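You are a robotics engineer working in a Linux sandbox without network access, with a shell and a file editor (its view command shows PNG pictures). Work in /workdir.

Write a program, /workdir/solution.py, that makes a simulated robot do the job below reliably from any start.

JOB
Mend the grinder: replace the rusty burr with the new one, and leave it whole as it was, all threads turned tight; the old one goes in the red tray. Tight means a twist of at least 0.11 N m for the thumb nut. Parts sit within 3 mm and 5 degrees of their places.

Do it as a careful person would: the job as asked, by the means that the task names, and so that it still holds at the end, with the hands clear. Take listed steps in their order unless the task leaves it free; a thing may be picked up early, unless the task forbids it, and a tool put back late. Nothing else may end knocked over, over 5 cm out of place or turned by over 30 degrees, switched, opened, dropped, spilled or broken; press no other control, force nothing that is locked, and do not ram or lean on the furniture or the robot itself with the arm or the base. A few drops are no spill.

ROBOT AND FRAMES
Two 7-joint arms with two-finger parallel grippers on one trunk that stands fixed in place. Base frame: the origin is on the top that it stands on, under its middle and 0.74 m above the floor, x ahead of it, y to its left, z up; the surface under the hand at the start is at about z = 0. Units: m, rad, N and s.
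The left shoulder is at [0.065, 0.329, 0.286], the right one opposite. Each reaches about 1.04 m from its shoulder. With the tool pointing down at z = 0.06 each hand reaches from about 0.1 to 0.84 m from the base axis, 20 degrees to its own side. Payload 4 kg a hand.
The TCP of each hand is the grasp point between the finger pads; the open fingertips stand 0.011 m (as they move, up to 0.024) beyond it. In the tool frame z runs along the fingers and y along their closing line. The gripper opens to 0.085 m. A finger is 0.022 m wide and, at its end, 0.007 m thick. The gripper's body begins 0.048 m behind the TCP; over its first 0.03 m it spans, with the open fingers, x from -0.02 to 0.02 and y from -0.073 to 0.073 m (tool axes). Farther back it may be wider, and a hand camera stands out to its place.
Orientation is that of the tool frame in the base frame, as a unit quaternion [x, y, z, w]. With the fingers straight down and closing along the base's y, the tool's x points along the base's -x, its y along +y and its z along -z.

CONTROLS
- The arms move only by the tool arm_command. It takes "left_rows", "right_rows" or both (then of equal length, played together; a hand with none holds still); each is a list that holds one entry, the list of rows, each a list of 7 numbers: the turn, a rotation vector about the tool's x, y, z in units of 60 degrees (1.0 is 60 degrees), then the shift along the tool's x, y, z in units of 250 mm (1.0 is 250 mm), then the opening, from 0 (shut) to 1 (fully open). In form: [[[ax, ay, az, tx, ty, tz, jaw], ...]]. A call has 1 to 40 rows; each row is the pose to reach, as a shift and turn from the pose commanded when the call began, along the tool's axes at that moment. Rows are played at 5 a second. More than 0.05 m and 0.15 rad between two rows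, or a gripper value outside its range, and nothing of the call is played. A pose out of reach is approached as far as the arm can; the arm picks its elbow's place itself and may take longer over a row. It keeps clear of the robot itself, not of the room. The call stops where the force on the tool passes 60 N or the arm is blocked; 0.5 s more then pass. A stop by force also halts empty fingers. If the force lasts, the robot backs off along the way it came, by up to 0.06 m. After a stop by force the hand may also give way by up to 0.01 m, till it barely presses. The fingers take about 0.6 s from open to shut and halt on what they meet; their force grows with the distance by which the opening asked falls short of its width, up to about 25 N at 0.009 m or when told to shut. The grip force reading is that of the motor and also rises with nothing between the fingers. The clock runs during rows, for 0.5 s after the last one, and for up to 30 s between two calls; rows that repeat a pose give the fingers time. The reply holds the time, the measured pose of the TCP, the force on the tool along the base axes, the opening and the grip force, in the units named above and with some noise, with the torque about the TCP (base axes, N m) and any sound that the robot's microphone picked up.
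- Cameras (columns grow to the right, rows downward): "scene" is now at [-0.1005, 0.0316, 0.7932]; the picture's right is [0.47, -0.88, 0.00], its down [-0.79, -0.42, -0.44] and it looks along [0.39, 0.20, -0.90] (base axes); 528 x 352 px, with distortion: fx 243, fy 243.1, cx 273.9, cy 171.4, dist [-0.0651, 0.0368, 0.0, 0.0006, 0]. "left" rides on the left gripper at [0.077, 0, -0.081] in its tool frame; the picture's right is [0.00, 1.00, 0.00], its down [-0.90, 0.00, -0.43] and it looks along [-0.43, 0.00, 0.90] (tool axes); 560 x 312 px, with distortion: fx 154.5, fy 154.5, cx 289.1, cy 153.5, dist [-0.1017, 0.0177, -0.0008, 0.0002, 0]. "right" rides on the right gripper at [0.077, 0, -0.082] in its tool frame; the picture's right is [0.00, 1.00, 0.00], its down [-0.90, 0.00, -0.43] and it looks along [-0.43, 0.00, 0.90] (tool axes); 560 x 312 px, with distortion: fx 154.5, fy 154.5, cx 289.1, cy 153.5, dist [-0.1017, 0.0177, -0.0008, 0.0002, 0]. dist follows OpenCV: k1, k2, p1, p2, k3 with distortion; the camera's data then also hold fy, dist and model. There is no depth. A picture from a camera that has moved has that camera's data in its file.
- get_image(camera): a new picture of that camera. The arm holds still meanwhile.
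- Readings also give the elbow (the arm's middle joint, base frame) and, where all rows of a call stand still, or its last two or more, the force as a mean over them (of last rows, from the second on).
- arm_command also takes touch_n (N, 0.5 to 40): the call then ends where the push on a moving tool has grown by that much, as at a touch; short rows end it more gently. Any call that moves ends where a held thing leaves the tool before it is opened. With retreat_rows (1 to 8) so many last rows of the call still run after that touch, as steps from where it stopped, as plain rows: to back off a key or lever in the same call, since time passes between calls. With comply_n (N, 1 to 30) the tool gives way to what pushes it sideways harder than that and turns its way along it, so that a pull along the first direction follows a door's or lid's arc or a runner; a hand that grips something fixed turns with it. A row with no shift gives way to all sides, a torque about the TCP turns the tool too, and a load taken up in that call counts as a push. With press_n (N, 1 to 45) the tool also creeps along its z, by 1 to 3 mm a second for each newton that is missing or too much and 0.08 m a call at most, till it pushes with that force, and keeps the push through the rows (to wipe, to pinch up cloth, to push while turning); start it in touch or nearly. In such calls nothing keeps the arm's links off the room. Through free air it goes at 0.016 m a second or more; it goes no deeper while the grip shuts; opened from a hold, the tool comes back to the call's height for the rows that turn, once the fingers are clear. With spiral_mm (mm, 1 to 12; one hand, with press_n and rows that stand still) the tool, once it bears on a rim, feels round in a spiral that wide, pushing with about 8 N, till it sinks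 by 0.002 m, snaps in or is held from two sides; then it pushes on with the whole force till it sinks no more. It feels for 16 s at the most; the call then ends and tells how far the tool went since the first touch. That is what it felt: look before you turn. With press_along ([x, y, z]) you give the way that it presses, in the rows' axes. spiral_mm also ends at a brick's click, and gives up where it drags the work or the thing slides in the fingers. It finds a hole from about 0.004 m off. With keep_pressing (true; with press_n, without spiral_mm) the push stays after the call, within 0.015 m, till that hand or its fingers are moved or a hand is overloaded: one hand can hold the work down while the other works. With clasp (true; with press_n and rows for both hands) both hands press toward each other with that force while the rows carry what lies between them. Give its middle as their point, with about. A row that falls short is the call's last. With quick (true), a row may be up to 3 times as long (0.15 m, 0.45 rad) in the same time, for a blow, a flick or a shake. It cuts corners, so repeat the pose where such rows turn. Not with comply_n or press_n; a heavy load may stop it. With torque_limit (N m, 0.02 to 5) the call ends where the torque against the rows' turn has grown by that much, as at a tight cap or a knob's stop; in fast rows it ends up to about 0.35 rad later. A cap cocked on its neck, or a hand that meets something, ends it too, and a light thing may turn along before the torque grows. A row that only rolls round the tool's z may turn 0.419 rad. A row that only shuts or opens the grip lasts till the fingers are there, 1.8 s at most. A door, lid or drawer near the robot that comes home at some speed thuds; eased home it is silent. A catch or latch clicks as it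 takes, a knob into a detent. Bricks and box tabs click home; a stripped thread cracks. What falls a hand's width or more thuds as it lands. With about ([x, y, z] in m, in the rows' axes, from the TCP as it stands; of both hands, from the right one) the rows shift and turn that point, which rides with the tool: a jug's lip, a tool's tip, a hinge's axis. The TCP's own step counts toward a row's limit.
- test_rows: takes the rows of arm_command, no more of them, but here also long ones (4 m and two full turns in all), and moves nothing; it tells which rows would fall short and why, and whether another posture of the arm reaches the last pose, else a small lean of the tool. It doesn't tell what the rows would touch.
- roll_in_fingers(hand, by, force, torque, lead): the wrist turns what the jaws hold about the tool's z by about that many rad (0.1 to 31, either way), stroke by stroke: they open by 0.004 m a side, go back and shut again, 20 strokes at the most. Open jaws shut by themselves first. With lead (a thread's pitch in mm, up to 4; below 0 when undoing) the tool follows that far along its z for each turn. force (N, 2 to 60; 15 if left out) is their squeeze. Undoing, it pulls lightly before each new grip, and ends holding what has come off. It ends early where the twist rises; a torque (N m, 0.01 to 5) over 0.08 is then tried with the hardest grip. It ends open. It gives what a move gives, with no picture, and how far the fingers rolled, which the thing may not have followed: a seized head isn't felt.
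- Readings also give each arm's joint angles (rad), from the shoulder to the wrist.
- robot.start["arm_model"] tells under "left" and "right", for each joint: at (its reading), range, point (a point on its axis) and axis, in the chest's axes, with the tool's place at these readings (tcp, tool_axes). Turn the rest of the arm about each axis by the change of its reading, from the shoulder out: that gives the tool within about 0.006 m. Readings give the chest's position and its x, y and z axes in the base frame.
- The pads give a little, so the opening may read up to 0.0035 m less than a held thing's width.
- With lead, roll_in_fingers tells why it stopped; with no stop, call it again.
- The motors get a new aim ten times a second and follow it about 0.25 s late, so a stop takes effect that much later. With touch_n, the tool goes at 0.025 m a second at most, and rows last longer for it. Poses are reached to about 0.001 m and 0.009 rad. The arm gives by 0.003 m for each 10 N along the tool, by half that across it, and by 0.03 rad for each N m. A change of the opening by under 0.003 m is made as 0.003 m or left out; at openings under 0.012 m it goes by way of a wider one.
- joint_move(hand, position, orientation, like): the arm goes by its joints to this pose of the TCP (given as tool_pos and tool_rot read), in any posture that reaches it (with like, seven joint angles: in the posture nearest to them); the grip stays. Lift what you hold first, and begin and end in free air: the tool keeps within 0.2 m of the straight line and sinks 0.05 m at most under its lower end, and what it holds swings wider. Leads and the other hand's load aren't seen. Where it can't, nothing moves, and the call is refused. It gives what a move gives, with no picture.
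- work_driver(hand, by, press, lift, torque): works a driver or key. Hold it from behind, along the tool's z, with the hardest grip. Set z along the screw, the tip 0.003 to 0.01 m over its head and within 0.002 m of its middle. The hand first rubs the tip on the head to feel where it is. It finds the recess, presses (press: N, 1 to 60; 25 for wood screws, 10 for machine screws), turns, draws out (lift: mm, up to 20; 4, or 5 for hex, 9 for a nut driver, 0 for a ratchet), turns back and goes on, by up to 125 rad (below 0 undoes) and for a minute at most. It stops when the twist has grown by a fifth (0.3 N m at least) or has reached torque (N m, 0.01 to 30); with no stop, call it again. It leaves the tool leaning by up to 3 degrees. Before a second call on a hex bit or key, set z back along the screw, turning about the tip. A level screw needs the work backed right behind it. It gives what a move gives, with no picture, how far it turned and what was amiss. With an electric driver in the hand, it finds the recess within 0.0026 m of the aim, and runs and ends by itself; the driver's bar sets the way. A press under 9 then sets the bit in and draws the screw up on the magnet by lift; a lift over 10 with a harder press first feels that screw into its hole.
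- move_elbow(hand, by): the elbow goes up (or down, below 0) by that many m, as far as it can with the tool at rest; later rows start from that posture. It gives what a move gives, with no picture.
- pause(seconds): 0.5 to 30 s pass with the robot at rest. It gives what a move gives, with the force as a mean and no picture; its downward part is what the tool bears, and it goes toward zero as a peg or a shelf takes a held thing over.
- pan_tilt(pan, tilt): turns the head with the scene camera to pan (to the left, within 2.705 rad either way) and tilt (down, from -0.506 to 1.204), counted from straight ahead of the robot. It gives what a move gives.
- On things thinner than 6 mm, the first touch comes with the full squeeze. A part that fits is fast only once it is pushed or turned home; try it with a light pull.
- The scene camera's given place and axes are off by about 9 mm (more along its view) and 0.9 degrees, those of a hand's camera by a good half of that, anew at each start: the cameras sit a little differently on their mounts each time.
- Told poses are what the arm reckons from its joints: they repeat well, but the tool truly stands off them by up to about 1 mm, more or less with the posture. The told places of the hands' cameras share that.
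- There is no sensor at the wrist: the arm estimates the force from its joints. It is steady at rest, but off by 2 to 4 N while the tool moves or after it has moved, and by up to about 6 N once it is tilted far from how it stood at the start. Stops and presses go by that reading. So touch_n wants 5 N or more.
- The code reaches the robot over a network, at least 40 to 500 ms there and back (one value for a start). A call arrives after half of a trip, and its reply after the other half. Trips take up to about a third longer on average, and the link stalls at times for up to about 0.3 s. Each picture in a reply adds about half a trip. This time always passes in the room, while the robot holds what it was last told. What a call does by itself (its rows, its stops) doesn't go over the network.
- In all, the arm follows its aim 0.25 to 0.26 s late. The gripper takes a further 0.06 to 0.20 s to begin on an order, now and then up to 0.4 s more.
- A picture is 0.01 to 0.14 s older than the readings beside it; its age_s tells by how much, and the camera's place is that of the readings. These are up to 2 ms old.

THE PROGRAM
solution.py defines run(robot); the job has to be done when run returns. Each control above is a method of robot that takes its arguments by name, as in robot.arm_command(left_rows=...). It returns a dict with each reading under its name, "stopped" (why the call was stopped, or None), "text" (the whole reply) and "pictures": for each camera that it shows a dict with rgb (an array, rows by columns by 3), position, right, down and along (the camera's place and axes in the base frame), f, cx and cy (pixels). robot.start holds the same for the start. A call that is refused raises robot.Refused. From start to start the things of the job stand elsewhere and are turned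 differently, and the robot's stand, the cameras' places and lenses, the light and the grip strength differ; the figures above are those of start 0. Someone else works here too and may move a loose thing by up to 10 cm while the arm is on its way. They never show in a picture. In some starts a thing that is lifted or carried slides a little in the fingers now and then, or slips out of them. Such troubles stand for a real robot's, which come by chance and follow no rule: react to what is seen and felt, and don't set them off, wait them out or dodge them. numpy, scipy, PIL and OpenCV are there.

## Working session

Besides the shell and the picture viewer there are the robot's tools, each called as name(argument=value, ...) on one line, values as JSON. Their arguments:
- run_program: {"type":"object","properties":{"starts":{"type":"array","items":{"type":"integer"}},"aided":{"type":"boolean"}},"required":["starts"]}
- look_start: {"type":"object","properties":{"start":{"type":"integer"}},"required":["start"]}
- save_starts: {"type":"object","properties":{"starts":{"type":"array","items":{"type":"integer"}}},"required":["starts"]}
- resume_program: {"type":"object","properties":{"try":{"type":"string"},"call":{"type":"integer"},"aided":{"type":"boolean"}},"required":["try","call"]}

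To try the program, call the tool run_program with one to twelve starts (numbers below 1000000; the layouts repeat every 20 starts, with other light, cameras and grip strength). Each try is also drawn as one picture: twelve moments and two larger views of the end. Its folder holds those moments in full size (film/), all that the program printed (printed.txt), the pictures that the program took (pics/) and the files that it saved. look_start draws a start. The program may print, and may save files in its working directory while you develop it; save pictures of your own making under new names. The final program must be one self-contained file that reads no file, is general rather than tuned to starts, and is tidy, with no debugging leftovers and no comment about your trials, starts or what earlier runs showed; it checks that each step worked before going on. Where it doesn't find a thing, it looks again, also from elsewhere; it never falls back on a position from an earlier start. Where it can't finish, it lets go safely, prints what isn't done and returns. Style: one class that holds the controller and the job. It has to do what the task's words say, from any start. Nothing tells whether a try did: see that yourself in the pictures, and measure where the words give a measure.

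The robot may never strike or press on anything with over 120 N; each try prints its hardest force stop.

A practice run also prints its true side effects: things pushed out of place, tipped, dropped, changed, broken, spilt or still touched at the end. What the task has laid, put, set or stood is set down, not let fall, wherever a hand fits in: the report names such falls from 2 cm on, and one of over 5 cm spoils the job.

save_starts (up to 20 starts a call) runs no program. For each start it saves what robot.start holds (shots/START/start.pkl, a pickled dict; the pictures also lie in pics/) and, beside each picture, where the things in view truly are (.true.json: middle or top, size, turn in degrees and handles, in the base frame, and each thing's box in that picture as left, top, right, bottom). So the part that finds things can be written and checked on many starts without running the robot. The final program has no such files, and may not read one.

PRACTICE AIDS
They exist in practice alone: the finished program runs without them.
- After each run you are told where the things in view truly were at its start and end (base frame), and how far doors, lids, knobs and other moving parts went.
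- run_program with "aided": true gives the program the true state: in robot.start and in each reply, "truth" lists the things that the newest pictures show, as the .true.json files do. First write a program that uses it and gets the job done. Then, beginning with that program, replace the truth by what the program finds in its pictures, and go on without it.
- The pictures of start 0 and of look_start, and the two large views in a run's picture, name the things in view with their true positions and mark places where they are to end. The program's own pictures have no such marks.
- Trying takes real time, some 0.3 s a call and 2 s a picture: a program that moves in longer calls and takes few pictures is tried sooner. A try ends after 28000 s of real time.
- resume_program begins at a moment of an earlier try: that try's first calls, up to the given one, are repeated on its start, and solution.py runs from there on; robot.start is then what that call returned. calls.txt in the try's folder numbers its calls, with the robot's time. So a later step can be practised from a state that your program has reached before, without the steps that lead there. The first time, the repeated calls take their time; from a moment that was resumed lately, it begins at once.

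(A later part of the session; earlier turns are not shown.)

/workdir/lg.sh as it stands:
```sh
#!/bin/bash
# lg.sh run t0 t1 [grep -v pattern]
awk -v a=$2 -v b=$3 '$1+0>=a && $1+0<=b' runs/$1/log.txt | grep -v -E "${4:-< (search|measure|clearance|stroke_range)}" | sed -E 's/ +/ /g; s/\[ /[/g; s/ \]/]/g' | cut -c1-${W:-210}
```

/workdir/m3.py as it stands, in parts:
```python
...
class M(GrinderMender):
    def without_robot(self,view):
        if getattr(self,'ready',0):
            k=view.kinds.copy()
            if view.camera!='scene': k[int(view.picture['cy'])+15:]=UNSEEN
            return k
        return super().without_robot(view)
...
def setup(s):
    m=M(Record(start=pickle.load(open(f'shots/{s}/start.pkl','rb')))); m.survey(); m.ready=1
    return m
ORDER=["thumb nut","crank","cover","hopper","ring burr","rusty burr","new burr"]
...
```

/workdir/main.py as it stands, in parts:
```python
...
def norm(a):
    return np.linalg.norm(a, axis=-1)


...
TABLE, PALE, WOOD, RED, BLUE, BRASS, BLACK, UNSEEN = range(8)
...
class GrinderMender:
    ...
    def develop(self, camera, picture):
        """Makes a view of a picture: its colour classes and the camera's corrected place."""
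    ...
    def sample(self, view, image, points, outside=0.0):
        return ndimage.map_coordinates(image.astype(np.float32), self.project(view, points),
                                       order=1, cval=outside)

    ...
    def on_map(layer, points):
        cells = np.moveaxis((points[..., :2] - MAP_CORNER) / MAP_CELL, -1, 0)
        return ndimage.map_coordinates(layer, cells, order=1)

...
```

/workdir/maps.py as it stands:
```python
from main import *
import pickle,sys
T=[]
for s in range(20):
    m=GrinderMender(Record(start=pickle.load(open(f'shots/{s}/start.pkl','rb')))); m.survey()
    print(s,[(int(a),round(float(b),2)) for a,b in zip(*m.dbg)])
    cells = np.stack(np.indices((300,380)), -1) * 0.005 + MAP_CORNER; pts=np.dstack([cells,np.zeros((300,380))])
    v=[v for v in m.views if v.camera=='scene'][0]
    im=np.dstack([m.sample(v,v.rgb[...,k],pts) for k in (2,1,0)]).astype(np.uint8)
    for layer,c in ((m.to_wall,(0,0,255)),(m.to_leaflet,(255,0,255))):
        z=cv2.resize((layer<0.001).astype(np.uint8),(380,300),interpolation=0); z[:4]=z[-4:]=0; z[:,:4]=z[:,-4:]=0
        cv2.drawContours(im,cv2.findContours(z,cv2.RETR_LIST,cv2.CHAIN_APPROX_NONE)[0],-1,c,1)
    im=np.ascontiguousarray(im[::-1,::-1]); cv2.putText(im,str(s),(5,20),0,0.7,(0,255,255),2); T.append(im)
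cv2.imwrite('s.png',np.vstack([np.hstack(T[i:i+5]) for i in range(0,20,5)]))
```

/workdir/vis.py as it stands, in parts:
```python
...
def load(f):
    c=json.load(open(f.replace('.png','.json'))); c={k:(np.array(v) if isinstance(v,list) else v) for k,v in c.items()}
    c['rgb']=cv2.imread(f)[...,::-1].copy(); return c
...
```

```bash
cd /workdir; W=190 ./lg.sh 029_start43 310 400 '< (search|measure|clearance|stroke_range)|unpoised' | head -120
```

```text
 311.5 @ [0.4339 0.0108 0.2002 3.0785 0.5236] ok F [0.5 1.8 -0.8] gap 0.0509 q [1.32 0.44 0.43 1.85 0.44 0.65 -1.34] 
 311.5 > lay_aside (ring burr) 
 311.5 < free_spot ([0.28 0.11 3.4489], 3.4489)
 311.5 > swing_to ([0.2276 0.0934 0.167 3.4489 0.5236]) 
 312.9 @ [0.4339 0.0103 0.2678 3.08 0.5244] NO F [0.1 2.2 0.6] gap 0.0272 q [1.31 0.34 0.41 1.74 0.42 0.84 -1.25] goal [0.4339 0.0108 0.267 3.0785 0.5236] stopped in row 2 (right hand): the 
 314.8 < joint_move True
 314.8 @ [0.2267 0.0929 0.2669 3.4489 0.5236] NO F [0.5 0.7 -0.4] gap 0.0000 q [1.51 0.26 -0.01 1.84 0.62 0.95 -1.56] goal [0.2276 0.0934 0.267 3.4489 0.5236] 
 314.8 > recover (ring burr) 
 316.2 @ [0.2277 0.0931 0.267 3.4489 0.5236] ok F [0.6 0.6 -0.5] gap 0.0664 q [1.51 0.26 -0.01 1.84 0.62 0.95 -1.56] 
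 316.9 @ [0.2277 0.0931 0.267 3.4489 0.5236] ok F [0.6 0.6 -0.5] gap 0.0664 q [1.51 0.26 -0.01 1.84 0.62 0.95 -1.56] 
 316.9 > grasp (ring burr) 
 316.9 > hunt (ring burr) 
 316.9 > look_down ([0.2267 0.0929], 0.2600) 
 318.5 @ [0.1731 0.0569 0.26 3.736 0.] ok F [1.3 0.1 0.7] gap 0.0664 q [1.18 0.27 -0.14 1.7 0.04 1.17 -0.73] 
 318.5 look 20 right here [0.1731 0.0569 0.26 3.736 0.] joints [1.18 0.27 -0.14 1.7 0.04 1.17 -0.73]
 318.5 IDENT ring burr near [0.227 0.093 0.] 0.52 [0.273 0.251 4.555] z0.000 t90 ; 0.38 [0.269 0.248 0.] z0.000 t0 ; 0.33 [0.271 0.247 0.] z0.000 t180 TRUE ([0.438, 0.01, 0.074], 0, 41.0, [0
 318.5 > look_down ([0.3999 0.1929], 0.2600) 
 321.2 @ [0.3463 0.1562 0.2601 3.7371 0.] ok F [-0.6 0.3 -0.1] gap 0.0664 q [1. 0.65 -0.08 1.09 0.05 1.4 -0.48] 
 321.2 look 21 right here [0.3463 0.1562 0.2601 3.7371 0.] joints [1. 0.65 -0.08 1.09 0.05 1.4 -0.48]
 321.2 IDENT ring burr near [0.4 0.193 0.] 0.46 [0.368 -0.02 2.251] z0.000 t90 ; 0.40 [0.394 0.039 3.979] z0.062 t90 ; 0.33 [0.373 -0.008 0.] z0.000 t0 TRUE ([0.438, 0.01, 0.074], 0, 41.0, [
 321.2 > look_down ([0.2267 0.2929], 0.2600) 
 325.9 @ [0.209 0.2304 0.2601 4.4493 0.] ok F [-0.3 0.4 0.3] gap 0.0664 q [1.2 0.7 -0.24 1. 0.16 1.45 -0.1] 
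 325.9 look 22 right here [0.209 0.2304 0.2601 4.4493 0.] joints [1.2 0.7 -0.24 1. 0.16 1.45 -0.1]
 325.9 IDENT ring burr near [0.227 0.293 0.] 0.61 [0.297 0.386 4.555] z0.000 t90 ; 0.46 [0.272 0.24 2.985] z0.000 t90 ; 0.40 [0.274 0.257 0.] z0.000 t0 TRUE ([0.438, 0.01, 0.074], 0, 41.0, [
 325.9 > look_down ([0.2826 0.3883 0.0252], 0.1100) 
 328.7 @ [0.2222 0.2782 0.1097 4.2108 0.5] ok F [0.1 -0.1 0.4] gap 0.0664 q [1.41 0.7 0.04 1.68 0.41 0.31 -0.68] 
 328.7 look 23 right here [0.2222 0.2782 0.1097 4.2108 0.5] joints [1.41 0.7 0.04 1.68 0.41 0.31 -0.68]
 328.7 IDENT ring burr near [0.286 0.388 0.025] 0.54 [0.297 0.38 4.555] z0.000 t90 ; 0.52 [0.296 0.38 4.555] z0.000 t90 ; 0.39 [0.282 0.304 4.555] z0.000 t90 TRUE ([0.438, 0.01, 0.074], 0, 4
 328.7 HUNT ring burr [0.297 0.38 4.555] 0.0 tilt 90 true ([0.438, 0.01, 0.074], 0)
 328.7 > set_right (ring burr) 
 328.7 PINCH 1 19.7 [0.2847 0.3762 0.0385 4.5553 0.4] lean 0.40 w 0.023
 332.8 @ [0.2827 0.3607 0.2242 4.5553 0.4] ok F [-1.9 -4.8 7.6] gap 0.0440 q [1.11 0.82 -0.28 1. 0.18 0.95 0.07] 
 332.8 > seize (ring burr, [0.2823 0.3608 0.0754 4.5553 0.4], [0.2847 0.3762 0.0385 4.5553 0.4]) 
 334.1 @ [0.2822 0.3605 0.218 4.5502 0.405] NO F [-1. -1.4 0.2] gap 0.0435 q [1.11 0.82 -0.28 1.02 0.19 0.92 0.07] goal [0.2823 0.3608 0.0754 4.5553 0.4] stopped in row 1 (right hand): the f
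 335.4 @ [0.2825 0.361 0.2181 4.5538 0.406] NO F [-1.9 -1.6 0.2] gap 0.0432 q [1.1 0.82 -0.28 1.02 0.19 0.93 0.07] goal [0.2823 0.3608 0.0754 4.5553 0.4] stopped in row 1 (right hand): the f
 335.4 < lower 0.1427
 335.4 < seize False
 336.1 @ [0.2835 0.3603 0.2192 4.5553 0.4] ok F [0.1 -1.3 -0.6] gap 0.0432 q [1.1 0.82 -0.29 1. 0.18 0.95 0.08] 
 336.1 > hunt (ring burr) 
 336.1 > look_down ([0.297 0.38], 0.2600) 
 338.9 @ [0.2359 0.2 0.2621 4.3893 0.5] ok F [-0.1 0.1 -0.1] gap 0.0432 q [1.04 0.34 -0.27 1.73 0.18 0.59 -0.15] 
 338.9 look 24 right here [0.2359 0.2 0.2621 4.3893 0.5] joints [1.04 0.34 -0.27 1.73 0.18 0.59 -0.15]
 338.9 MOVED mill leaflet [0.471 0.292 -0.011] [0.472 0.307 -0.014]
 338.9 IDENT ring burr near [0.297 0.38 0.] 0.49 [0.274 0.28 6.074] z0.000 t90 ; 0.39 [0.27 0.279 0.] z0.000 t0 ; 0.38 [0.306 0.357 3.194] z0.000 t90 TRUE ([0.438, 0.01, 0.074], 0, 41.0, [0.
 338.9 > look_down ([0.4702 0.48], 0.2600) 
 342.3 @ [0.3843 0.3106 0.2588 4.2438 0.5] ok F [0.1 -0.1 -0.5] gap 0.0432 q [1. 0.7 -0.2 1.13 0.19 0.83 -0.11] 
 342.3 look 25 right here [0.3843 0.3106 0.2588 4.2438 0.5] joints [1. 0.7 -0.2 1.13 0.19 0.83 -0.11]
 342.3 IDENT ring burr near [0.47 0.48 0.] 0.38 [0.273 0.416 4.922] z0.000 t90 ; 0.36 [0.477 0.326 5.969] z0.000 t90 ; 0.29 [0.736 0.389 5.864] z0.000 t90 TRUE ([0.438, 0.01, 0.074], 0, 41.0
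 342.3 > look_down ([0.297 0.58], 0.2600) 
 345.1 @ [0.291 0.3904 0.2778 4.6501 0.5226] NO F [3.1 -2.4 17.2] gap 0.0472 q [1.06 0.81 -0.35 0.91 0.16 0.95 0.21] goal [0.2863 0.3897 0.26 4.6565 0.5] right joints allow a turn about the 
 345.1 > swing_to ([0.2863 0.3897 0.26 4.6565 0.5]) 
 346.8 @ [0.2881 0.3911 0.3464 4.6596 0.4969] NO F [-2. 0.3 -1.] gap 0.0531 q [1.09 0.83 -0.36 0.62 0.14 1.24 0.23] goal [0.291 0.3904 0.365 4.6501 0.5226] right joints allow a turn about th
 348.4 < joint_move True
 348.4 @ [0.2858 0.3898 0.3554 4.6565 0.5] ok F [-0.8 1. 0.3] gap 0.0432 q [1.2 0.8 -0.02 0.62 -0.14 1.25 0.32] 
 349.6 @ [0.2934 0.3905 0.2781 4.6476 0.5272] NO F [3.5 -0.7 14.8] gap 0.0472 q [1.18 0.78 -0.04 0.92 -0.14 0.93 0.36] goal [0.2863 0.3897 0.26 4.6565 0.5] right joints allow a turn about th
 349.6 > swing_to ([0.2863 0.3897 0.26 4.6565 0.5]) 
 350.9 @ [0.2884 0.3915 0.3462 4.6569 0.5001] NO F [0. -1.1 -0.4] gap 0.0429 q [1.18 0.81 -0.04 0.63 -0.14 1.23 0.32] goal [0.2934 0.3905 0.365 4.6476 0.5272] right joints allow a turn about
 351.7 < joint_move True
 351.7 @ [0.286 0.3904 0.3552 4.6565 0.5] ok F [0.1 -0.3 -0.8] gap 0.0429 q [1.2 0.8 -0.03 0.61 -0.13 1.25 0.31] 
 352.9 @ [0.2928 0.3904 0.2786 4.6479 0.5258] NO F [4.4 -2. 15.6] gap 0.0467 q [1.18 0.78 -0.05 0.92 -0.12 0.94 0.35] goal [0.2863 0.3897 0.26 4.6565 0.5] right joints allow a turn about the
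 352.9 > swing_to ([0.2863 0.3897 0.26 4.6565 0.5]) 
 354.1 @ [0.2883 0.3913 0.3449 4.6531 0.4988] NO F [-1.2 -0.4 -1.1] gap 0.0432 q [1.18 0.81 -0.05 0.64 -0.12 1.22 0.31] goal [0.2928 0.3904 0.365 4.6479 0.5258] right joints allow a turn abo
 354.9 < joint_move True
 354.9 @ [0.286 0.3898 0.355 4.6565 0.5] ok F [-0.8 -0.4 -1.] gap 0.0432 q [1.19 0.8 -0.05 0.63 -0.11 1.24 0.31] 
 356.1 @ [0.293 0.3906 0.2782 4.6458 0.529] NO F [3.9 -0.9 14.9] gap 0.0467 q [1.19 0.78 -0.03 0.93 -0.14 0.93 0.36] goal [0.2863 0.3897 0.26 4.6565 0.5] right joints allow a turn about the 
 356.1 > swing_to ([0.2863 0.3897 0.26 4.6565 0.5]) 
 357.4 @ [0.2877 0.392 0.3463 4.6541 0.5001] NO F [-0.9 -0.7 0.] gap 0.0435 q [1.18 0.81 -0.04 0.63 -0.14 1.23 0.32] goal [0.293 0.3906 0.365 4.6458 0.529] right joints allow a turn about th
 358.2 < joint_move True
 358.2 @ [0.2862 0.3897 0.355 4.6565 0.5] ok F [-0.4 -0.3 -0.6] gap 0.0435 q [1.2 0.8 -0.03 0.62 -0.13 1.25 0.31] 
 358.2 > look_down ([0.1238 0.48], 0.2600) 
 360.4 @ [0.2493 0.3369 0.2598 5.4314 0.5] ok F [-1.2 -1.5 -0.3] gap 0.0435 q [0.97 0.86 -0.34 0.84 -0.21 1.25 1.17] 
 360.4 look 26 right here [0.2493 0.3369 0.2598 5.4314 0.5] joints [0.97 0.86 -0.34 0.84 -0.21 1.25 1.17]
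 360.4 MOVED mill leaflet [0.472 0.307 -0.014] [0.468 0.304 -0.015]
 360.4 IDENT ring burr near [0.124 0.48 0.] 0.32 [0.315 0.427 3.194] z0.000 t90 ; 0.30 [0.137 0.479 5.393] z0.000 t90 ; 0.30 [0.137 0.479 5.341] z0.000 t90 TRUE None
 360.4 > look_down ([0.1238 0.28], 0.2600) 
 364.7 @ [0.1791 0.097 0.2602 5.0053 0.5] ok F [-0.7 -1.3 -0.6] gap 0.0435 q [0.72 0.18 -0.38 1.98 -0.45 0.69 1.08] 
 364.7 look 27 right here [0.1791 0.097 0.2602 5.0053 0.5] joints [0.72 0.18 -0.38 1.98 -0.45 0.69 1.08]
 364.7 IDENT ring burr near [0.124 0.28 0.] 0.49 [0.267 0.277 4.451] z0.000 t90 ; 0.39 [0.265 0.273 0.] z0.000 t0 ; 0.35 [0.265 0.273 0.] z0.000 t180 TRUE None
 364.7 > look_down ([0.297 0.18], 0.2600) 
 367.6 @ [0.2945 0.1155 0.2605 4.6773 0.] ok F [0. 0.8 -0.8] gap 0.0435 q [1.06 0.5 -0.03 1.35 0.02 1.29 0.44] 
 367.6 look 28 right here [0.2945 0.1155 0.2605 4.6773 0.] joints [1.06 0.5 -0.03 1.35 0.02 1.29 0.44]
 367.6 IDENT ring burr near [0.297 0.18 0.] 0.45 [0.27 0.28 4.555] z0.000 t90 ; 0.35 [0.264 0.281 0.] z0.000 t0 ; 0.34 [0.479 0.226 5.917] z0.000 t90 TRUE ([0.438, 0.01, 0.074], 0, 41.0, [0.
 367.6 > look_down ([0.4702 0.28], 0.2600) 
 369.7 @ [0.397 0.1033 0.2586 4.3215 0.5] ok F [-0.2 0.8 -1.2] gap 0.0435 q [0.76 0.33 -0.06 1.76 -0.27 0.61 0.55] 
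 369.7 look 29 right here [0.397 0.1033 0.2586 4.3215 0.5] joints [0.76 0.33 -0.06 1.76 -0.27 0.61 0.55]
 369.7 IDENT ring burr near [0.47 0.28 0.] 0.43 [0.621 0.191 5.917] z0.000 t90 ; 0.42 [0.273 0.262 3.246] z0.000 t90 ; 0.33 [0.486 0.226 5.969] z0.000 t90 TRUE ([0.438, 0.01, 0.074], 0, 41.0
 369.7 look 30 scene here [0.397 0.1033 0.2586 4.3215 0.5] joints [0.76 0.33 -0.06 1.76 -0.27 0.61 0.55]
 369.7 IDENT ring burr near [0.297 0.38 0.] 0.45 [0.304 0.352 4.084] z0.000 t90 ; 0.45 [0.286 0.273 4.136] z0.000 t90 ; 0.42 [0.282 0.275 0.] z0.000 t0 TRUE ([0.438, 0.01, 0.074], 0, 41.0, [
 369.7 > look_down ([0.2707 0.2654 0.0252], 0.1100) 
 374.9 @ [0.3024 0.1444 0.1103 4.9713 0.5] ok F [-0.9 -0.3 -0.1] gap 0.0435 q [0.57 0.66 -0.43 1.86 -0.4 0.39 1.3] 
 374.9 look 31 right here [0.3024 0.1444 0.1103 4.9713 0.5] joints [0.57 0.66 -0.43 1.86 -0.4 0.39 1.3]
 374.9 IDENT ring burr near [0.271 0.269 0.025] 0.45 [0.27 0.26 3.194] z0.000 t90 ; 0.44 [0.271 0.26 3.194] z0.000 t90 ; 0.33 [0.268 0.276 0.] z0.000 t0 TRUE ([0.438, 0.01, 0.074], 0, 41.0, 
 374.9 > look_down ([0.2915 0.3608 0.0252], 0.1100) 
 380.0 @ [0.2098 0.267 0.1107 3.9882 0.5] ok F [0.8 1.2 0.4] gap 0.0435 q [1.73 0.72 0.42 1.69 0.03 0.35 -0.65] 
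 380.0 look 32 right here [0.2098 0.267 0.1107 3.9882 0.5] joints [1.73 0.72 0.42 1.69 0.03 0.35 -0.65]
 380.0 IDENT ring burr near [0.294 0.359 0.025] 0.48 [0.272 0.284 6.021] z0.000 t90 ; 0.37 [0.301 0.349 4.346] z0.000 t90 ; 0.30 [0.267 0.28 0.] z0.000 t0 TRUE ([0.438, 0.01, 0.074], 0, 41.0
 380.0 > look_down ([0.6151 0.1765 0.0252], 0.1100) 
 380.0 > swing_to ([0.4971 0.1344 0.11 3.4839 0.5]) 
 383.4 @ [0.2095 0.2671 0.3655 3.9882 0.5] ok F [0.4 1. 0.3] gap 0.0435 q [1.74 0.44 0.45 1.25 0.06 1.04 -0.53] 
 386.2 < joint_move True
 386.2 @ [0.4977 0.1342 0.3656 3.4839 0.5] ok F [1.4 2.3 0.1] gap 0.0435 q [0.94 0.49 -0. 1.15 0.31 1.11 -0.69] 
 388.3 @ [0.4966 0.1342 0.1088 3.4839 0.5] ok F [-0.3 1.1 1.2] gap 0.0435 q [1.04 0.74 0.14 1.6 0.45 0.43 -0.98] 
 388.3 look 33 right here [0.4966 0.1342 0.1088 3.4839 0.5] joints [1.04 0.74 0.14 1.6 0.45 0.43 -0.98]
 388.3 IDENT ring burr near [0.616 0.18 0.025] 0.41 [0.621 0.188 5.969] z0.000 t90 ; 0.35 [0.595 0.195 6.021] z0.000 t90 ; 0.23 [0.63 0.185 0.] z0.000 t0 TRUE ([0.438, 0.01, 0.074], 0, 41.0,
 388.3 > look_down ([0.4234 0.5382 0.0252], 0.1100) 
 393.3 @ [0.391 0.3712 0.2408 4.5161 0.5279] NO F [-1.1 -2.8 2.9] gap 0.0464 q [0.92 0.88 -0.39 0.89 0.21 0.89 0.19] goal [0.39 0.3705 0.215 4.5157 0.5] stopped in row 17 (right hand): the f
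 394.8 @ [0.3907 0.3711 0.2869 4.5161 0.5279] ok F [0. -0.1 0.5] gap 0.0432 q [0.94 0.87 -0.39 0.75 0.2 1.05 0.2] 
 394.8 > look_down ([0.258 0.4126 0.0252], 0.1100) 
 398.7 @ [0.2249 0.2902 0.112 4.4505 0.5] ok F [-1.1 0.8 0.3] gap 0.0432 q [1.2 0.72 -0.18 1.64 0.37 0.32 -0.32] 
 398.7 look 34 right here [0.2249 0.2902 0.112 4.4505 0.5] joints [1.2 0.72 -0.18 1.64 0.37 0.32 -0.32]
 398.7 MOVED mill leaflet [0.468 0.304 -0.015] [0.485 0.327 -0.007]
 398.7 IDENT ring burr near [0.261 0.413 0.025] 0.44 [0.296 0.334 4.555] z0.000 t90 ; 0.26 [0.29 0.339 0.] z0.000 t0 ; 0.24 [0.173 0.456 0.] z0.000 t0 TRUE ([0.438, 0.01, 0.074], 0, 41.0, [0
 398.7 > look_down ([0.4719 0.3119 0.0252], 0.1100) 
```

```bash
cd /workdir; sed -i '/m.dbg/d' maps.py; python3 maps.py; python3 - <<'E'
import json,glob
for s in range(20):
    d=json.load(open(f'shots/{s}/pics/000_scene.true.json'))
    t=d if isinstance(d,list) else d.get('things',d)
    for x in t:
        if x['name']=='mill leaflet': print(s,{k:v for k,v in x.items() if k not in('name','box')})
E
```

```text
0 {'centre': [0.526, 0.274, 0.133], 'size': [0.42, 0.193, 0.265], 'yaw': -71.0, 'tilt': 0, 'foot_top_z': [0.0, 0.265]}
1 {'centre': [0.565, -0.266, 0.133], 'size': [0.42, 0.193, 0.265], 'yaw': -162.0, 'tilt': 0, 'foot_top_z': [0.0, 0.265]}
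2 {'centre': [0.581, 0.087, 0.133], 'size': [0.42, 0.193, 0.265], 'yaw': -91.0, 'tilt': 0, 'foot_top_z': [0.0, 0.265]}
3 {'centre': [0.471, 0.292, 0.133], 'size': [0.42, 0.193, 0.265], 'yaw': -11.0, 'tilt': 0, 'foot_top_z': [0.0, 0.265]}
4 {'centre': [0.614, -0.063, 0.133], 'size': [0.42, 0.193, 0.265], 'yaw': -106.0, 'tilt': 0, 'foot_top_z': [0.0, 0.265]}
5 {'centre': [0.567, -0.054, 0.133], 'size': [0.42, 0.193, 0.265], 'yaw': -102.0, 'tilt': 0, 'foot_top_z': [0.0, 0.265]}
6 {'centre': [0.412, -0.19, 0.133], 'size': [0.42, 0.193, 0.265], 'yaw': 160.0, 'tilt': 0, 'foot_top_z': [0.0, 0.265]}
7 {'centre': [0.533, -0.199, 0.133], 'size': [0.42, 0.193, 0.265], 'yaw': 170.0, 'tilt': 0, 'foot_top_z': [0.0, 0.265]}
8 {'centre': [0.624, 0.019, 0.133], 'size': [0.42, 0.193, 0.265], 'yaw': -102.0, 'tilt': 0, 'foot_top_z': [0.0, 0.265]}
9 {'centre': [0.583, -0.195, 0.133], 'size': [0.42, 0.193, 0.265], 'yaw': -175.0, 'tilt': 0, 'foot_top_z': [0.0, 0.265]}
10 {'centre': [0.608, -0.021, 0.133], 'size': [0.42, 0.193, 0.265], 'yaw': -82.0, 'tilt': 0, 'foot_top_z': [0.0, 0.265]}
11 {'centre': [0.604, -0.079, 0.133], 'size': [0.42, 0.193, 0.265], 'yaw': -102.0, 'tilt': 0, 'foot_top_z': [0.0, 0.265]}
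12 {'centre': [0.588, -0.181, 0.133], 'size': [0.42, 0.193, 0.265], 'yaw': -85.0, 'tilt': 0, 'foot_top_z': [0.0, 0.265]}
13 {'centre': [0.5, 0.185, 0.133], 'size': [0.42, 0.193, 0.265], 'yaw': -94.0, 'tilt': 0, 'foot_top_z': [0.0, 0.265]}
14 {'centre': [0.537, -0.002, 0.133], 'size': [0.42, 0.193, 0.265], 'yaw': -73.0, 'tilt': 0, 'foot_top_z': [0.0, 0.265]}
15 {'centre': [0.47, -0.219, 0.133], 'size': [0.42, 0.193, 0.265], 'yaw': -98.0, 'tilt': 0, 'foot_top_z': [0.0, 0.265]}
16 {'centre': [0.575, 0.207, 0.133], 'size': [0.42, 0.193, 0.265], 'yaw': -93.0, 'tilt': 0, 'foot_top_z': [0.0, 0.265]}
17 {'centre': [0.523, 0.264, 0.133], 'size': [0.42, 0.193, 0.265], 'yaw': 0.0, 'tilt': 0, 'foot_top_z': [0.0, 0.265]}
18 {'centre': [0.652, -0.025, 0.133], 'size': [0.42, 0.193, 0.265], 'yaw': -85.0, 'tilt': 0, 'foot_top_z': [0.0, 0.265]}
19 {'centre': [0.516, -0.272, 0.133], 'size': [0.42, 0.193, 0.265], 'yaw': -169.0, 'tilt': 0, 'foot_top_z': [0.0, 0.265]}
```

View /workdir/s.png

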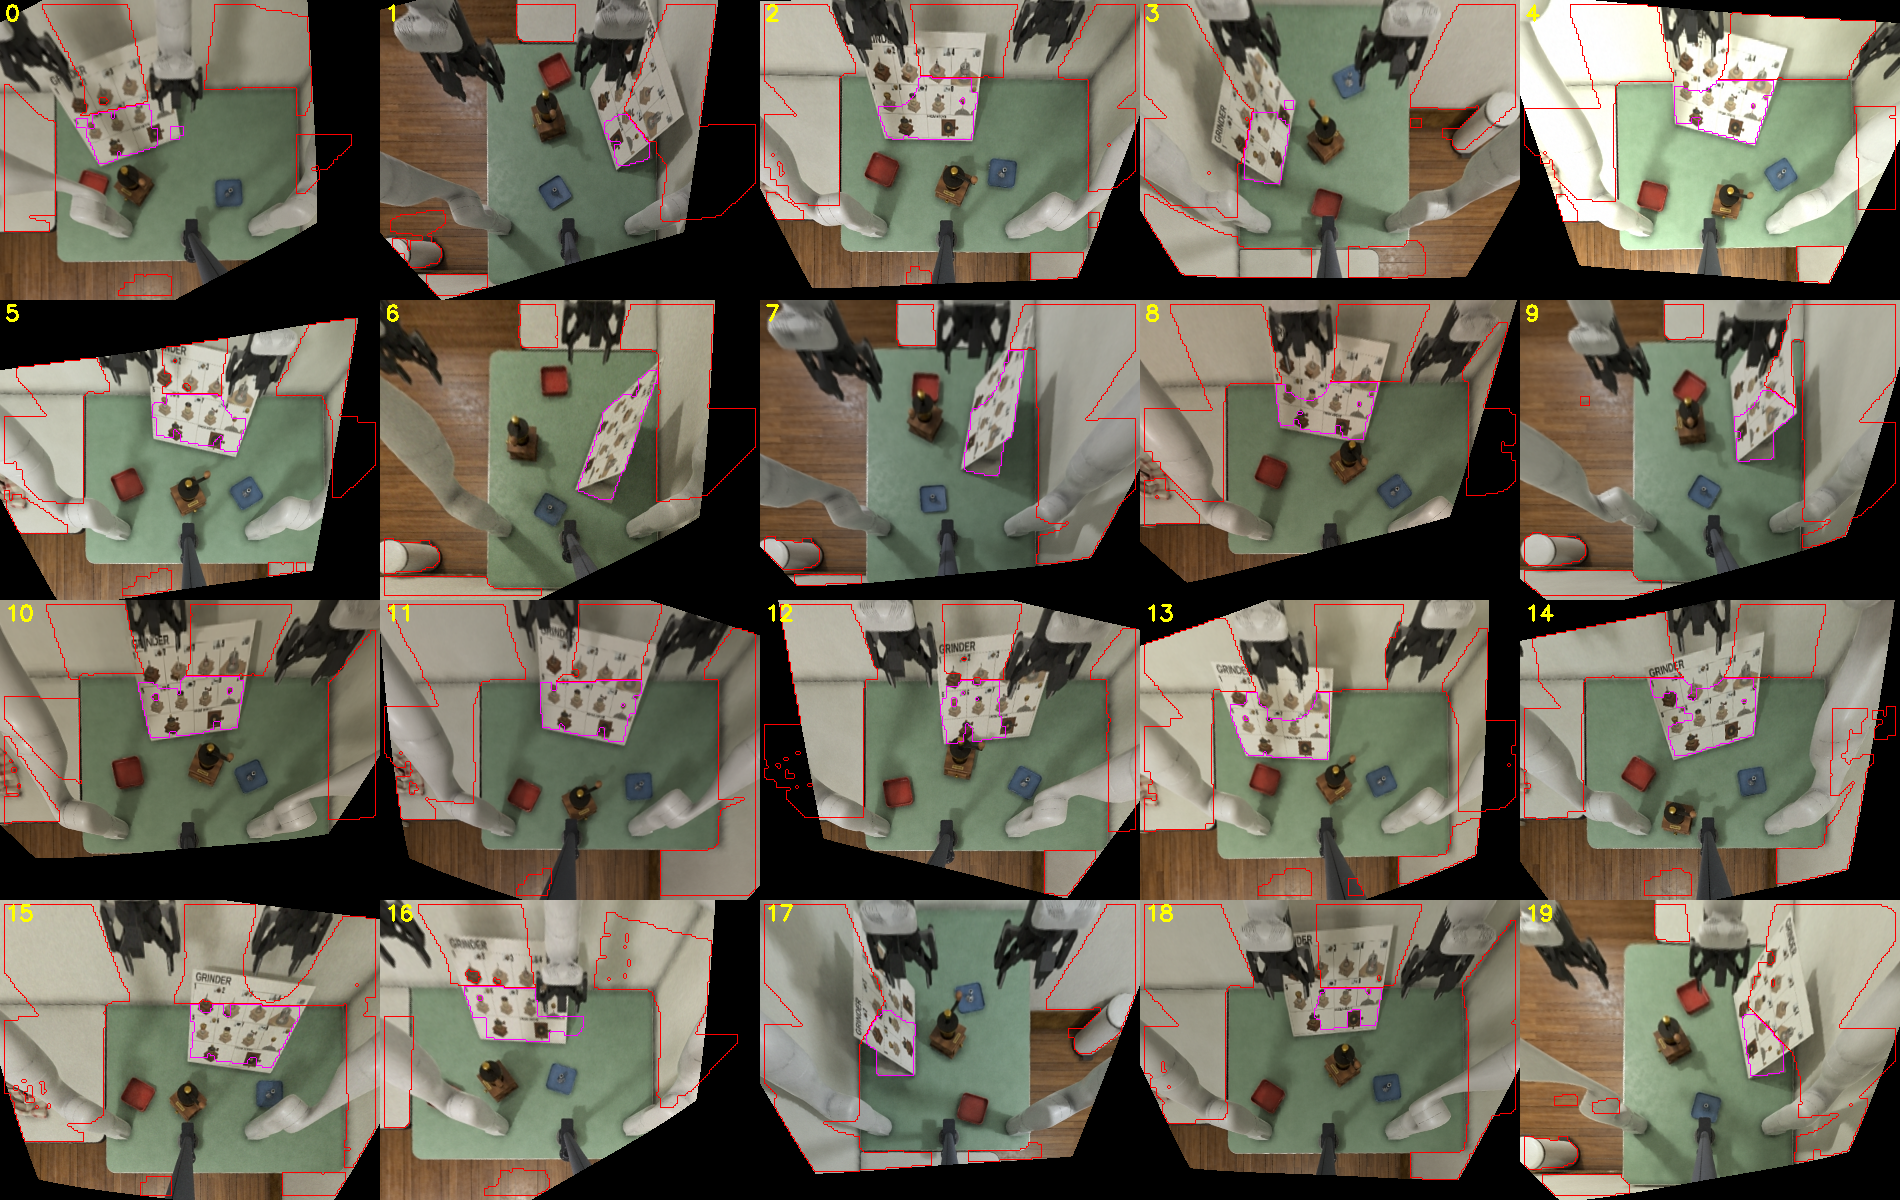

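View /workdir/shots/3/pics/000_scene.png

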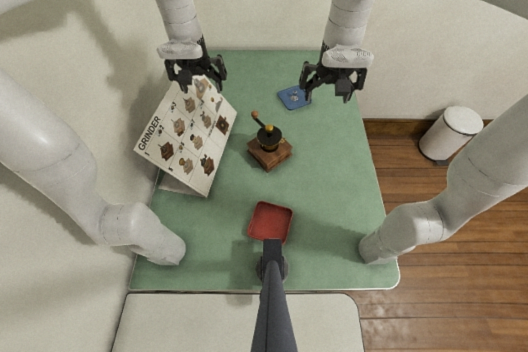

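```bash
cd /workdir; cat mk23.py; cat m3.py; cat sh23.py; nproc
```

```text
import re,glob,pickle,ast,sys,numpy as np
out=[]
for d in sorted(glob.glob('runs/02[2-9]_start*')):
    pics=[f for f in sorted(glob.glob(d+'/pics/*.png'),key=lambda f:int(f.split('/')[-1].split('_')[0])) if not f.split('/')[-1].startswith('000')]
    mount=None;mill=None;look=None
    arr=lambda s:np.array([float(x) for x in s.split()])
    for l in open(d+'/log.txt'):
        if ' mount [' in l: mount=arr(l.split('[')[1].split(']')[0])
        elif ' MILL [' in l: mill=arr(l.split('[')[1].split(']')[0])
        elif re.search(r' look \d+ ',l):
            m=re.search(r' look (\d+) (\w+) here \[(.*?)\]',l); look=(int(m[1]),m[2],arr(m[3]))
        elif ' IDENT ' in l and 'TRUE (' in l:
            name=re.search(r'IDENT (.*?) near',l)[1]; near=arr(l.split('[')[1].split(']')[0]); t=ast.literal_eval(l.split('TRUE ')[1])
            out.append(dict(run=d,f=pics[look[0]-1],cam=look[1],here=look[2],name=name,near=near,close=len(near)==3,centre=np.array(t[0]),tilt=t[1],yaw=t[2],mount=mount,mill=mill,t=float(l.split()[0]),line=l))
pickle.dump(out,open('id23.pkl','wb')); print(len(out))
from main import *
import pickle,sys,time,functools,re
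from vis import load
from multiprocessing import Pool
cv2.setNumThreads(1)
class M(GrinderMender):
    def without_robot(self,view):
        if getattr(self,'ready',0):
            k=view.kinds.copy()
            if view.camera!='scene': k[int(view.picture['cy'])+15:]=UNSEEN
            return k
        return super().without_robot(view)
@functools.cache
def setup(s):
    m=M(Record(start=pickle.load(open(f'shots/{s}/start.pkl','rb')))); m.survey(); m.ready=1
    return m
ORDER=["thumb nut","crank","cover","hopper","ring burr","rusty burr","new burr"]
def job(o):
    m=setup(int(o['run'].split('start')[1])); m.mill=o['mill']
    if o['cam']!='scene': m.mounts[o['cam']]=o['mount']
    for p in m.parts: p.pose=None; p.tilt=0.0
    view=m.develop(o['cam'],load(o['f'])); part=[p for p in m.parts if p.name==o['name']][0]; c=o['centre']
    if ORDER.index(o['name'])>=2: m.cover.pose=np.array([9.,9,0]); m.cover.tilt=None
    part.pose=np.r_[c[:2],0.0]
    t0=time.process_time()
    R=m.identify(view,part,np.r_[o['near'],0][:3],0.06+part.radius if o['close'] else 0.3); dt=time.process_time()-t0
    out=[]
    for r in R:
        err=1000*norm(m.laid(part,r,np.array([part.middle,0,np.ptp(part.hull[:,2])/2]))[:2]-c[:2])
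        out.append((float(r.score),round(math.degrees(r.tilt)),r.z,float(err),r.centre,r.pose,getattr(r,'ratio',0)))
    return dict(o,rests=out,dt=dt)
def show(o):
    good=[r for r in o['rests'] if r[3]<30]; bad=[r for r in o['rests'] if r[3]>=30]
    return '%-22s %6.1f %-10s %s d%3.0f t%3d | '%(o['f'][5:].replace('/pics','').replace('start','')[:-4],o['t'],o['name'],'near' if o['close'] else 'far ',100*norm(o['near'][:2]-o['centre'][:2]),o['tilt'])+' '.join('%.2f t%d e%.0f r%.2f;'%(r[0],r[1],r[3],r[6]) for r in good[:3])+(' | false %.2f t%d'%bad[0][:2] if bad else '')+' %.1fs'%o['dt']
if __name__=='__main__':
    D=pickle.load(open('id23.pkl','rb')); S=[o for o in D if eval(sys.argv[1])]
    with Pool(2) as p: res=p.map(job,S,1)
    if len(sys.argv)>2: pickle.dump(res,open(sys.argv[2],'wb'))
    else:
        for o in res: print(show(o))
import pickle,sys,numpy as np,cv2
from vis import load,make_view,project
D=pickle.load(open('id23.pkl','rb'))
def tile(o,w=70,sc=3):
    p=load(o['f']); v=make_view(p,o['mount'] if o['cam']!='scene' else np.zeros(6)); u,r=project(v,o['centre'])
    im=cv2.getRectSubPix(cv2.imread(o['f']),(2*w,2*w),(float(u),float(r)))
    im=(255*(im/255.)**0.8).astype(np.uint8); im=cv2.resize(im,None,fx=sc,fy=sc,interpolation=cv2.INTER_CUBIC)
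    cv2.putText(im,'%s %s t%s'%(o['f'][5:].replace('/pics','').replace('start','')[:-4],o['name'][:6],o['tilt']),(3,12),0,0.42,(0,255,255),1); return im
def sheet(S,out,cols=4,**k):
    T=[tile(o,**k) for o in S]
    while len(T)%cols: T.append(0*T[0])
    cv2.imwrite(out,np.vstack([np.hstack(T[i:i+cols]) for i in range(0,len(T),cols)]))
if __name__=='__main__':
    pick=lambda run,t:[o for o in D if o['run'].endswith(run) and abs(o['t']-t)<0.06][0]
    sheet([pick('023_start3',611.6),pick('023_start5',433.1),pick('023_start5',406.2),pick('023_start10',279.4),pick('023_start10',361.0),pick('023_start7',257.6),pick('023_start1',443.0),pick('023_start1',438.8)],'s.png',w=60)
2
```

```bash
cd /workdir; cp main.py main_v6.py; python3 mk23.py; time python3 m3.py "o['run'][5:8] in ('024','029') or o['name']=='ring burr'" base.pkl; python3 -c "
import pickle;print(len(pickle.load(open('base.pkl','rb'))))"
```

```text
904multiprocessing.pool.RemoteTraceback: 
"""
Traceback (most recent call last):
  File "/workdir/m3.py", line 22, in job
    view=m.develop(o['cam'],load(o['f'])); part=[p for p in m.parts if p.name==o['name']][0]; c=o['centre']
  File "/workdir/main.py", line 246, in develop
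    self.remount(view, self.mounts[camera])
    ~~~~~~~~~~~~^^^^^^^^^^^^^^^^^^^^^^^^^^^
  File "/workdir/main.py", line 257, in remount
    view.eye = view.picture["position"] + mount[:3] @ told
                                          ~~~~~^^^^
TypeError: 'NoneType' object is not subscriptable
"""

The above exception was the direct cause of the following exception:

Traceback (most recent call last):
  File "/workdir/m3.py", line 37, in <module>
    with Pool(2) as p: res=p.map(job,S,1)
                           ~~~~~^^^^^^^^^
TypeError: 'NoneType' object is not subscriptable

real	8m41.245s
user	16m36.390s
sys	0m36.252s
Traceback (most recent call last):
  File "<string>", line 2, in <module>
    import pickle;print(len(pickle.load(open('base.pkl','rb'))))
                                        ~~~~^^^^^^^^^^^^^^^^^
FileNotFoundError: [Errno 2] No such file or directory: 'base.pkl'
```

```bash
cd /workdir; export OMP_NUM_THREADS=1 OPENBLAS_NUM_THREADS=1; time python3 m3.py "o['mount'] is not None and o['mill'] is not None and (o['run'][5:8] in ('024','029') or o['name']=='ring burr')" base.pkl; python3 -c "
import pickle;print(len(pickle.load(open('base.pkl','rb'))))"
```

```text
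multiprocessing.pool.RemoteTraceback: 
"""
Traceback (most recent call last):
  File "/workdir/m3.py", line 19, in job
    m=setup(int(o['run'].split('start')[1])); m.mill=o['mill']
  File "/workdir/m3.py", line 15, in setup
    m=M(Record(start=pickle.load(open(f'shots/{s}/start.pkl','rb')))); m.survey(); m.ready=1
                                 ~~~~^^^^^^^^^^^^^^^^^^^^^^^^^^^^^
FileNotFoundError: [Errno 2] No such file or directory: 'shots/42/start.pkl'
"""

The above exception was the direct cause of the following exception:

Traceback (most recent call last):
  File "/workdir/m3.py", line 37, in <module>
    with Pool(2) as p: res=p.map(job,S,1)
                           ~~~~~^^^^^^^^^
FileNotFoundError: [Errno 2] No such file or directory: 'shots/42/start.pkl'

real	3m2.917s
user	5m44.504s
sys	0m17.369s
Traceback (most recent call last):
  File "<string>", line 2, in <module>
    import pickle;print(len(pickle.load(open('base.pkl','rb'))))
                                        ~~~~^^^^^^^^^^^^^^^^^
FileNotFoundError: [Errno 2] No such file or directory: 'base.pkl'
```

```bash
cd /workdir; sed -i "s/m=setup(int(o\['run'\].split('start')\[1\]))/m=setup(int(o['run'].split('start')[1])%20)/" m3.py; export OMP_NUM_THREADS=1 OPENBLAS_NUM_THREADS=1; time python3 m3.py "o['mount'] is not None and o['mill'] is not None and (o['run'][5:8] in ('024','029') or o['name']=='ring burr')" base.pkl; python3 -c "
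import pickle;print(len(pickle.load(open('base.pkl','rb'))))"
cat > m4.py <<'E'
from m3 import *
def broad(mask, least):
    patches = ndimage.label(mask)[0]
    return mask & (np.bincount(patches.ravel())[patches] > least)
R=pickle.load(open('base.pkl','rb'))
rows=[]
for o in R:
    m=setup(int(o['run'].split('start')[1])%20)
    if o['cam']!='scene': m.mounts[o['cam']]=o['mount']
    view=m.develop(o['cam'],load(o['f'])); k=m.without_robot(view)
    near=np.r_[o['near'],0][:3]
    area=(0.09*view.picture['f']/norm(near-view.eye))**2
    sheets=~broad(~broad(k==PALE,area),area)
    for r in o['rests']:
        if r[0]>0.35:
            rows.append((o['name'],o['cam']=='scene',r[3]<30,r[0],m.sample(view,sheets,r[4][None])[0]>0.5,o['f'],o['t'],np.round(r[4],3),m.on_map(m.to_leaflet,r[4][None])[0]))
pickle.dump(rows,open('rows.pkl','wb'))
for n in ORDER:
    for good in (True,False):
        S=[r for r in rows if r[0]==n and r[2]==good]
        print(n,good,len(S),'flagged',sum(r[4] for r in S),' >0.5:',sum(r[3]>0.5 for r in S),'flagged',sum(r[4] for r in S if r[3]>0.5))
print('true but flagged'); [print(r) for r in rows if r[2] and r[4]]
print('false, unflagged, >0.47'); [print(r[0],'%.2f'%r[3],r[5][5:],r[6],r[7],'%.3f'%r[8]) for r in rows if not r[2] and not r[4] and r[3]>0.47]
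E
python3 m4.py
```

```text
418
thumb nut True 214 flagged 0  >0.5: 213 flagged 0
thumb nut False 10 flagged 2  >0.5: 0 flagged 0
crank True 293 flagged 1  >0.5: 125 flagged 1
crank False 278 flagged 23  >0.5: 3 flagged 0
cover True 84 flagged 0  >0.5: 83 flagged 0
cover False 8 flagged 7  >0.5: 1 flagged 0
hopper True 114 flagged 0  >0.5: 50 flagged 0
hopper False 1 flagged 1  >0.5: 0 flagged 0
ring burr True 128 flagged 0  >0.5: 110 flagged 0
ring burr False 112 flagged 84  >0.5: 9 flagged 6
rusty burr True 146 flagged 1  >0.5: 75 flagged 1
rusty burr False 422 flagged 29  >0.5: 16 flagged 1
new burr True 25 flagged 0  >0.5: 19 flagged 0
new burr False 32 flagged 11  >0.5: 1 flagged 0
true but flagged
('crank', False, True, 0.5631852149963379, np.True_, 'runs/024_start1/pics/213_left.png', 372.9, array([0.454, 0.396, 0.013]), np.float64(0.5437064303242372))
('rusty burr', False, True, 0.6752192378044128, np.True_, 'runs/024_start5/pics/436_left.png', 763.1, array([ 0.298, -0.08 ,  0.008]), np.float64(0.17149155109904002))
false, unflagged, >0.47
ring burr 0.59 023_start15/pics/313_left.png 616.3 [0.028 0.062 0.025] 0.328
crank 0.49 024_start1/pics/220_right.png 393.2 [0.48  0.401 0.013] 0.539
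rusty burr 0.50 024_start10/pics/349_left.png 694.8 [ 0.258 -0.135  0.008] 0.280
rusty burr 0.50 024_start10/pics/349_left.png 694.8 [ 0.256 -0.129  0.018] 0.281
crank 0.53 024_start11/pics/184_left.png 308.1 [ 0.258 -0.047  0.075] 0.262
crank 0.49 024_start11/pics/184_left.png 308.1 [ 0.27  -0.038  0.085] 0.251
crank 0.49 024_start11/pics/195_left.png 358.3 [0.179 0.033 0.013] 0.351
crank 0.47 024_start11/pics/195_left.png 358.3 [0.206 0.047 0.075] 0.329
crank 0.52 024_start11/pics/212_left.png 410.7 [ 0.254 -0.044  0.075] 0.266
cover 0.55 024_start11/pics/242_left.png 468.6 [0.214 0.208 0.009] 0.354
new burr 0.63 024_start11/pics/416_left.png 800.9 [ 0.299 -0.179  0.011] 0.192
crank 0.49 024_start13/pics/145_right.png 226.4 [ 0.322 -0.049  0.013] 0.098
crank 0.48 024_start13/pics/145_right.png 226.4 [ 0.239 -0.105  0.013] 0.198
ring burr 0.58 024_start13/pics/303_scene.png 521.3 [0.154 0.077 0.025] 0.246
ring burr 0.50 024_start13/pics/335_left.png 588.8 [ 0.433 -0.002  0.025] 0.008
crank 0.49 024_start14/pics/153_right.png 254.6 [0.122 0.082 0.013] 0.299
crank 0.50 024_start14/pics/162_left.png 290.1 [0.132 0.102 0.023] 0.288
crank 0.47 024_start14/pics/165_left.png 301.2 [0.15  0.186 0.013] 0.270
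rusty burr 0.50 024_start3/pics/291_right.png 508.1 [0.423 0.1   0.018] 0.119
new burr 0.47 024_start4/pics/363_right.png 633.9 [0.137 0.132 0.011] 0.419
crank 0.49 024_start5/pics/163_left.png 254.6 [ 0.305 -0.001  0.075] 0.172
crank 0.49 024_start5/pics/163_left.png 254.6 [ 0.292 -0.017  0.023] 0.181
crank 0.48 024_start5/pics/163_left.png 254.6 [0.313 0.008 0.085] 0.167
rusty burr 0.47 024_start5/pics/355_left.png 621.5 [ 0.288 -0.144  0.008] 0.157
rusty burr 0.48 024_start5/pics/361_left.png 633.4 [ 0.301 -0.119  0.008] 0.152
rusty burr 0.48 024_start5/pics/368_left.png 643.1 [ 0.39  -0.107  0.008] 0.078
rusty burr 0.52 024_start5/pics/374_scene.png 649.0 [ 0.361 -0.034  0.018] 0.110
rusty burr 0.48 024_start5/pics/374_scene.png 649.0 [ 0.371 -0.035  0.008] 0.101
rusty burr 0.48 024_start5/pics/397_left.png 691.3 [ 0.302 -0.072  0.018] 0.168
rusty burr 0.48 024_start5/pics/420_left.png 732.2 [ 0.268 -0.064  0.008] 0.202
rusty burr 0.47 024_start5/pics/420_left.png 732.2 [ 0.269 -0.064  0.008] 0.201
rusty burr 0.54 024_start5/pics/424_left.png 741.8 [ 0.301 -0.12   0.018] 0.151
rusty burr 0.49 024_start5/pics/424_left.png 741.8 [ 0.302 -0.133  0.008] 0.146
rusty burr 0.49 024_start5/pics/424_left.png 741.8 [ 0.361 -0.12   0.008] 0.097
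rusty burr 0.50 024_start5/pics/430_left.png 753.1 [ 0.29  -0.168  0.018] 0.151
rusty burr 0.49 024_start5/pics/430_left.png 753.1 [ 0.301 -0.176  0.008] 0.139
rusty burr 0.48 024_start5/pics/432_left.png 757.4 [ 0.36  -0.15   0.018] 0.085
rusty burr 0.50 024_start5/pics/436_left.png 763.1 [ 0.38  -0.143  0.018] 0.071
rusty burr 0.53 024_start5/pics/441_scene.png 767.5 [ 0.356 -0.035  0.018] 0.115
rusty burr 0.50 024_start5/pics/441_scene.png 767.5 [ 0.382 -0.138  0.018] 0.071
rusty burr 0.49 024_start5/pics/441_scene.png 767.5 [ 0.388 -0.14   0.008] 0.065
rusty burr 0.49 024_start5/pics/441_scene.png 767.5 [ 0.349 -0.04   0.008] 0.121
rusty burr 0.48 024_start5/pics/457_left.png 791.5 [ 0.359 -0.151  0.008] 0.086
rusty burr 0.51 024_start5/pics/462_left.png 801.7 [ 0.347 -0.085  0.008] 0.123
rusty burr 0.48 024_start5/pics/487_left.png 849.8 [ 0.367 -0.015  0.018] 0.109
rusty burr 0.63 024_start5/pics/492_left.png 856.9 [ 0.286 -0.089  0.008] 0.178
rusty burr 0.56 024_start5/pics/492_left.png 856.9 [ 0.294 -0.09   0.018] 0.171
rusty burr 0.48 024_start5/pics/498_left.png 870.4 [-0.115  0.104  0.018] 0.185
rusty burr 0.56 024_start5/pics/500_left.png 873.1 [-0.114 -0.306  0.018] 0.186
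rusty burr 0.49 024_start5/pics/506_left.png 884.4 [ 0.387 -0.116  0.018] 0.077
rusty burr 0.47 024_start5/pics/506_left.png 884.4 [ 0.301 -0.146  0.018] 0.143
rusty burr 0.54 024_start5/pics/508_scene.png 884.4 [ 0.347 -0.016  0.018] 0.127
rusty burr 0.49 024_start5/pics/508_scene.png 884.4 [ 0.353 -0.016  0.008] 0.122
rusty burr 0.48 024_start5/pics/508_scene.png 884.4 [ 0.408 -0.101  0.008] 0.062
rusty burr 0.49 024_start5/pics/551_left.png 971.5 [0.324 0.014 0.008] 0.156
rusty burr 0.48 024_start5/pics/551_left.png 971.5 [ 0.372 -0.076  0.018] 0.098
rusty burr 0.48 024_start5/pics/551_left.png 971.5 [ 0.375 -0.089  0.008] 0.095
rusty burr 0.56 024_start5/pics/558_left.png 987.5 [ 0.297 -0.098  0.018] 0.164
rusty burr 0.54 024_start5/pics/558_left.png 987.5 [ 0.285 -0.109  0.008] 0.170
rusty burr 0.58 024_start5/pics/564_left.png 1002.4 [0.343 0.026 0.008] 0.139
rusty burr 0.54 024_start5/pics/564_left.png 1002.4 [0.347 0.022 0.018] 0.134
rusty burr 0.51 024_start5/pics/572_scene.png 1021.5 [ 0.312 -0.112  0.008] 0.145
rusty burr 0.51 024_start5/pics/572_scene.png 1021.5 [0.322 0.009 0.018] 0.158
rusty burr 0.49 024_start5/pics/572_scene.png 1021.5 [ 0.365 -0.081  0.018] 0.105
rusty burr 0.49 024_start5/pics/572_scene.png 1021.5 [ 0.307 -0.111  0.018] 0.150
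rusty burr 0.47 024_start5/pics/572_scene.png 1021.5 [0.327 0.006 0.008] 0.152
rusty burr 0.49 024_start5/pics/591_right.png 1078.7 [-0.118 -0.35   0.018] 0.182
rusty burr 0.60 024_start5/pics/595_right.png 1089.1 [-0.115 -0.201  0.018] 0.185
rusty burr 0.47 024_start5/pics/604_right.png 1131.6 [-0.116 -0.286  0.018] 0.184
rusty burr 0.49 024_start5/pics/607_scene.png 1131.6 [-0.11  -0.225  0.018] 0.190
rusty burr 0.48 024_start5/pics/607_scene.png 1131.6 [-0.115 -0.229  0.008] 0.185
crank 0.47 024_start8/pics/168_left.png 331.8 [-0.069  0.099  0.013] 0.231
real	3m8.969s
user	5m56.499s
sys	0m17.315s
```

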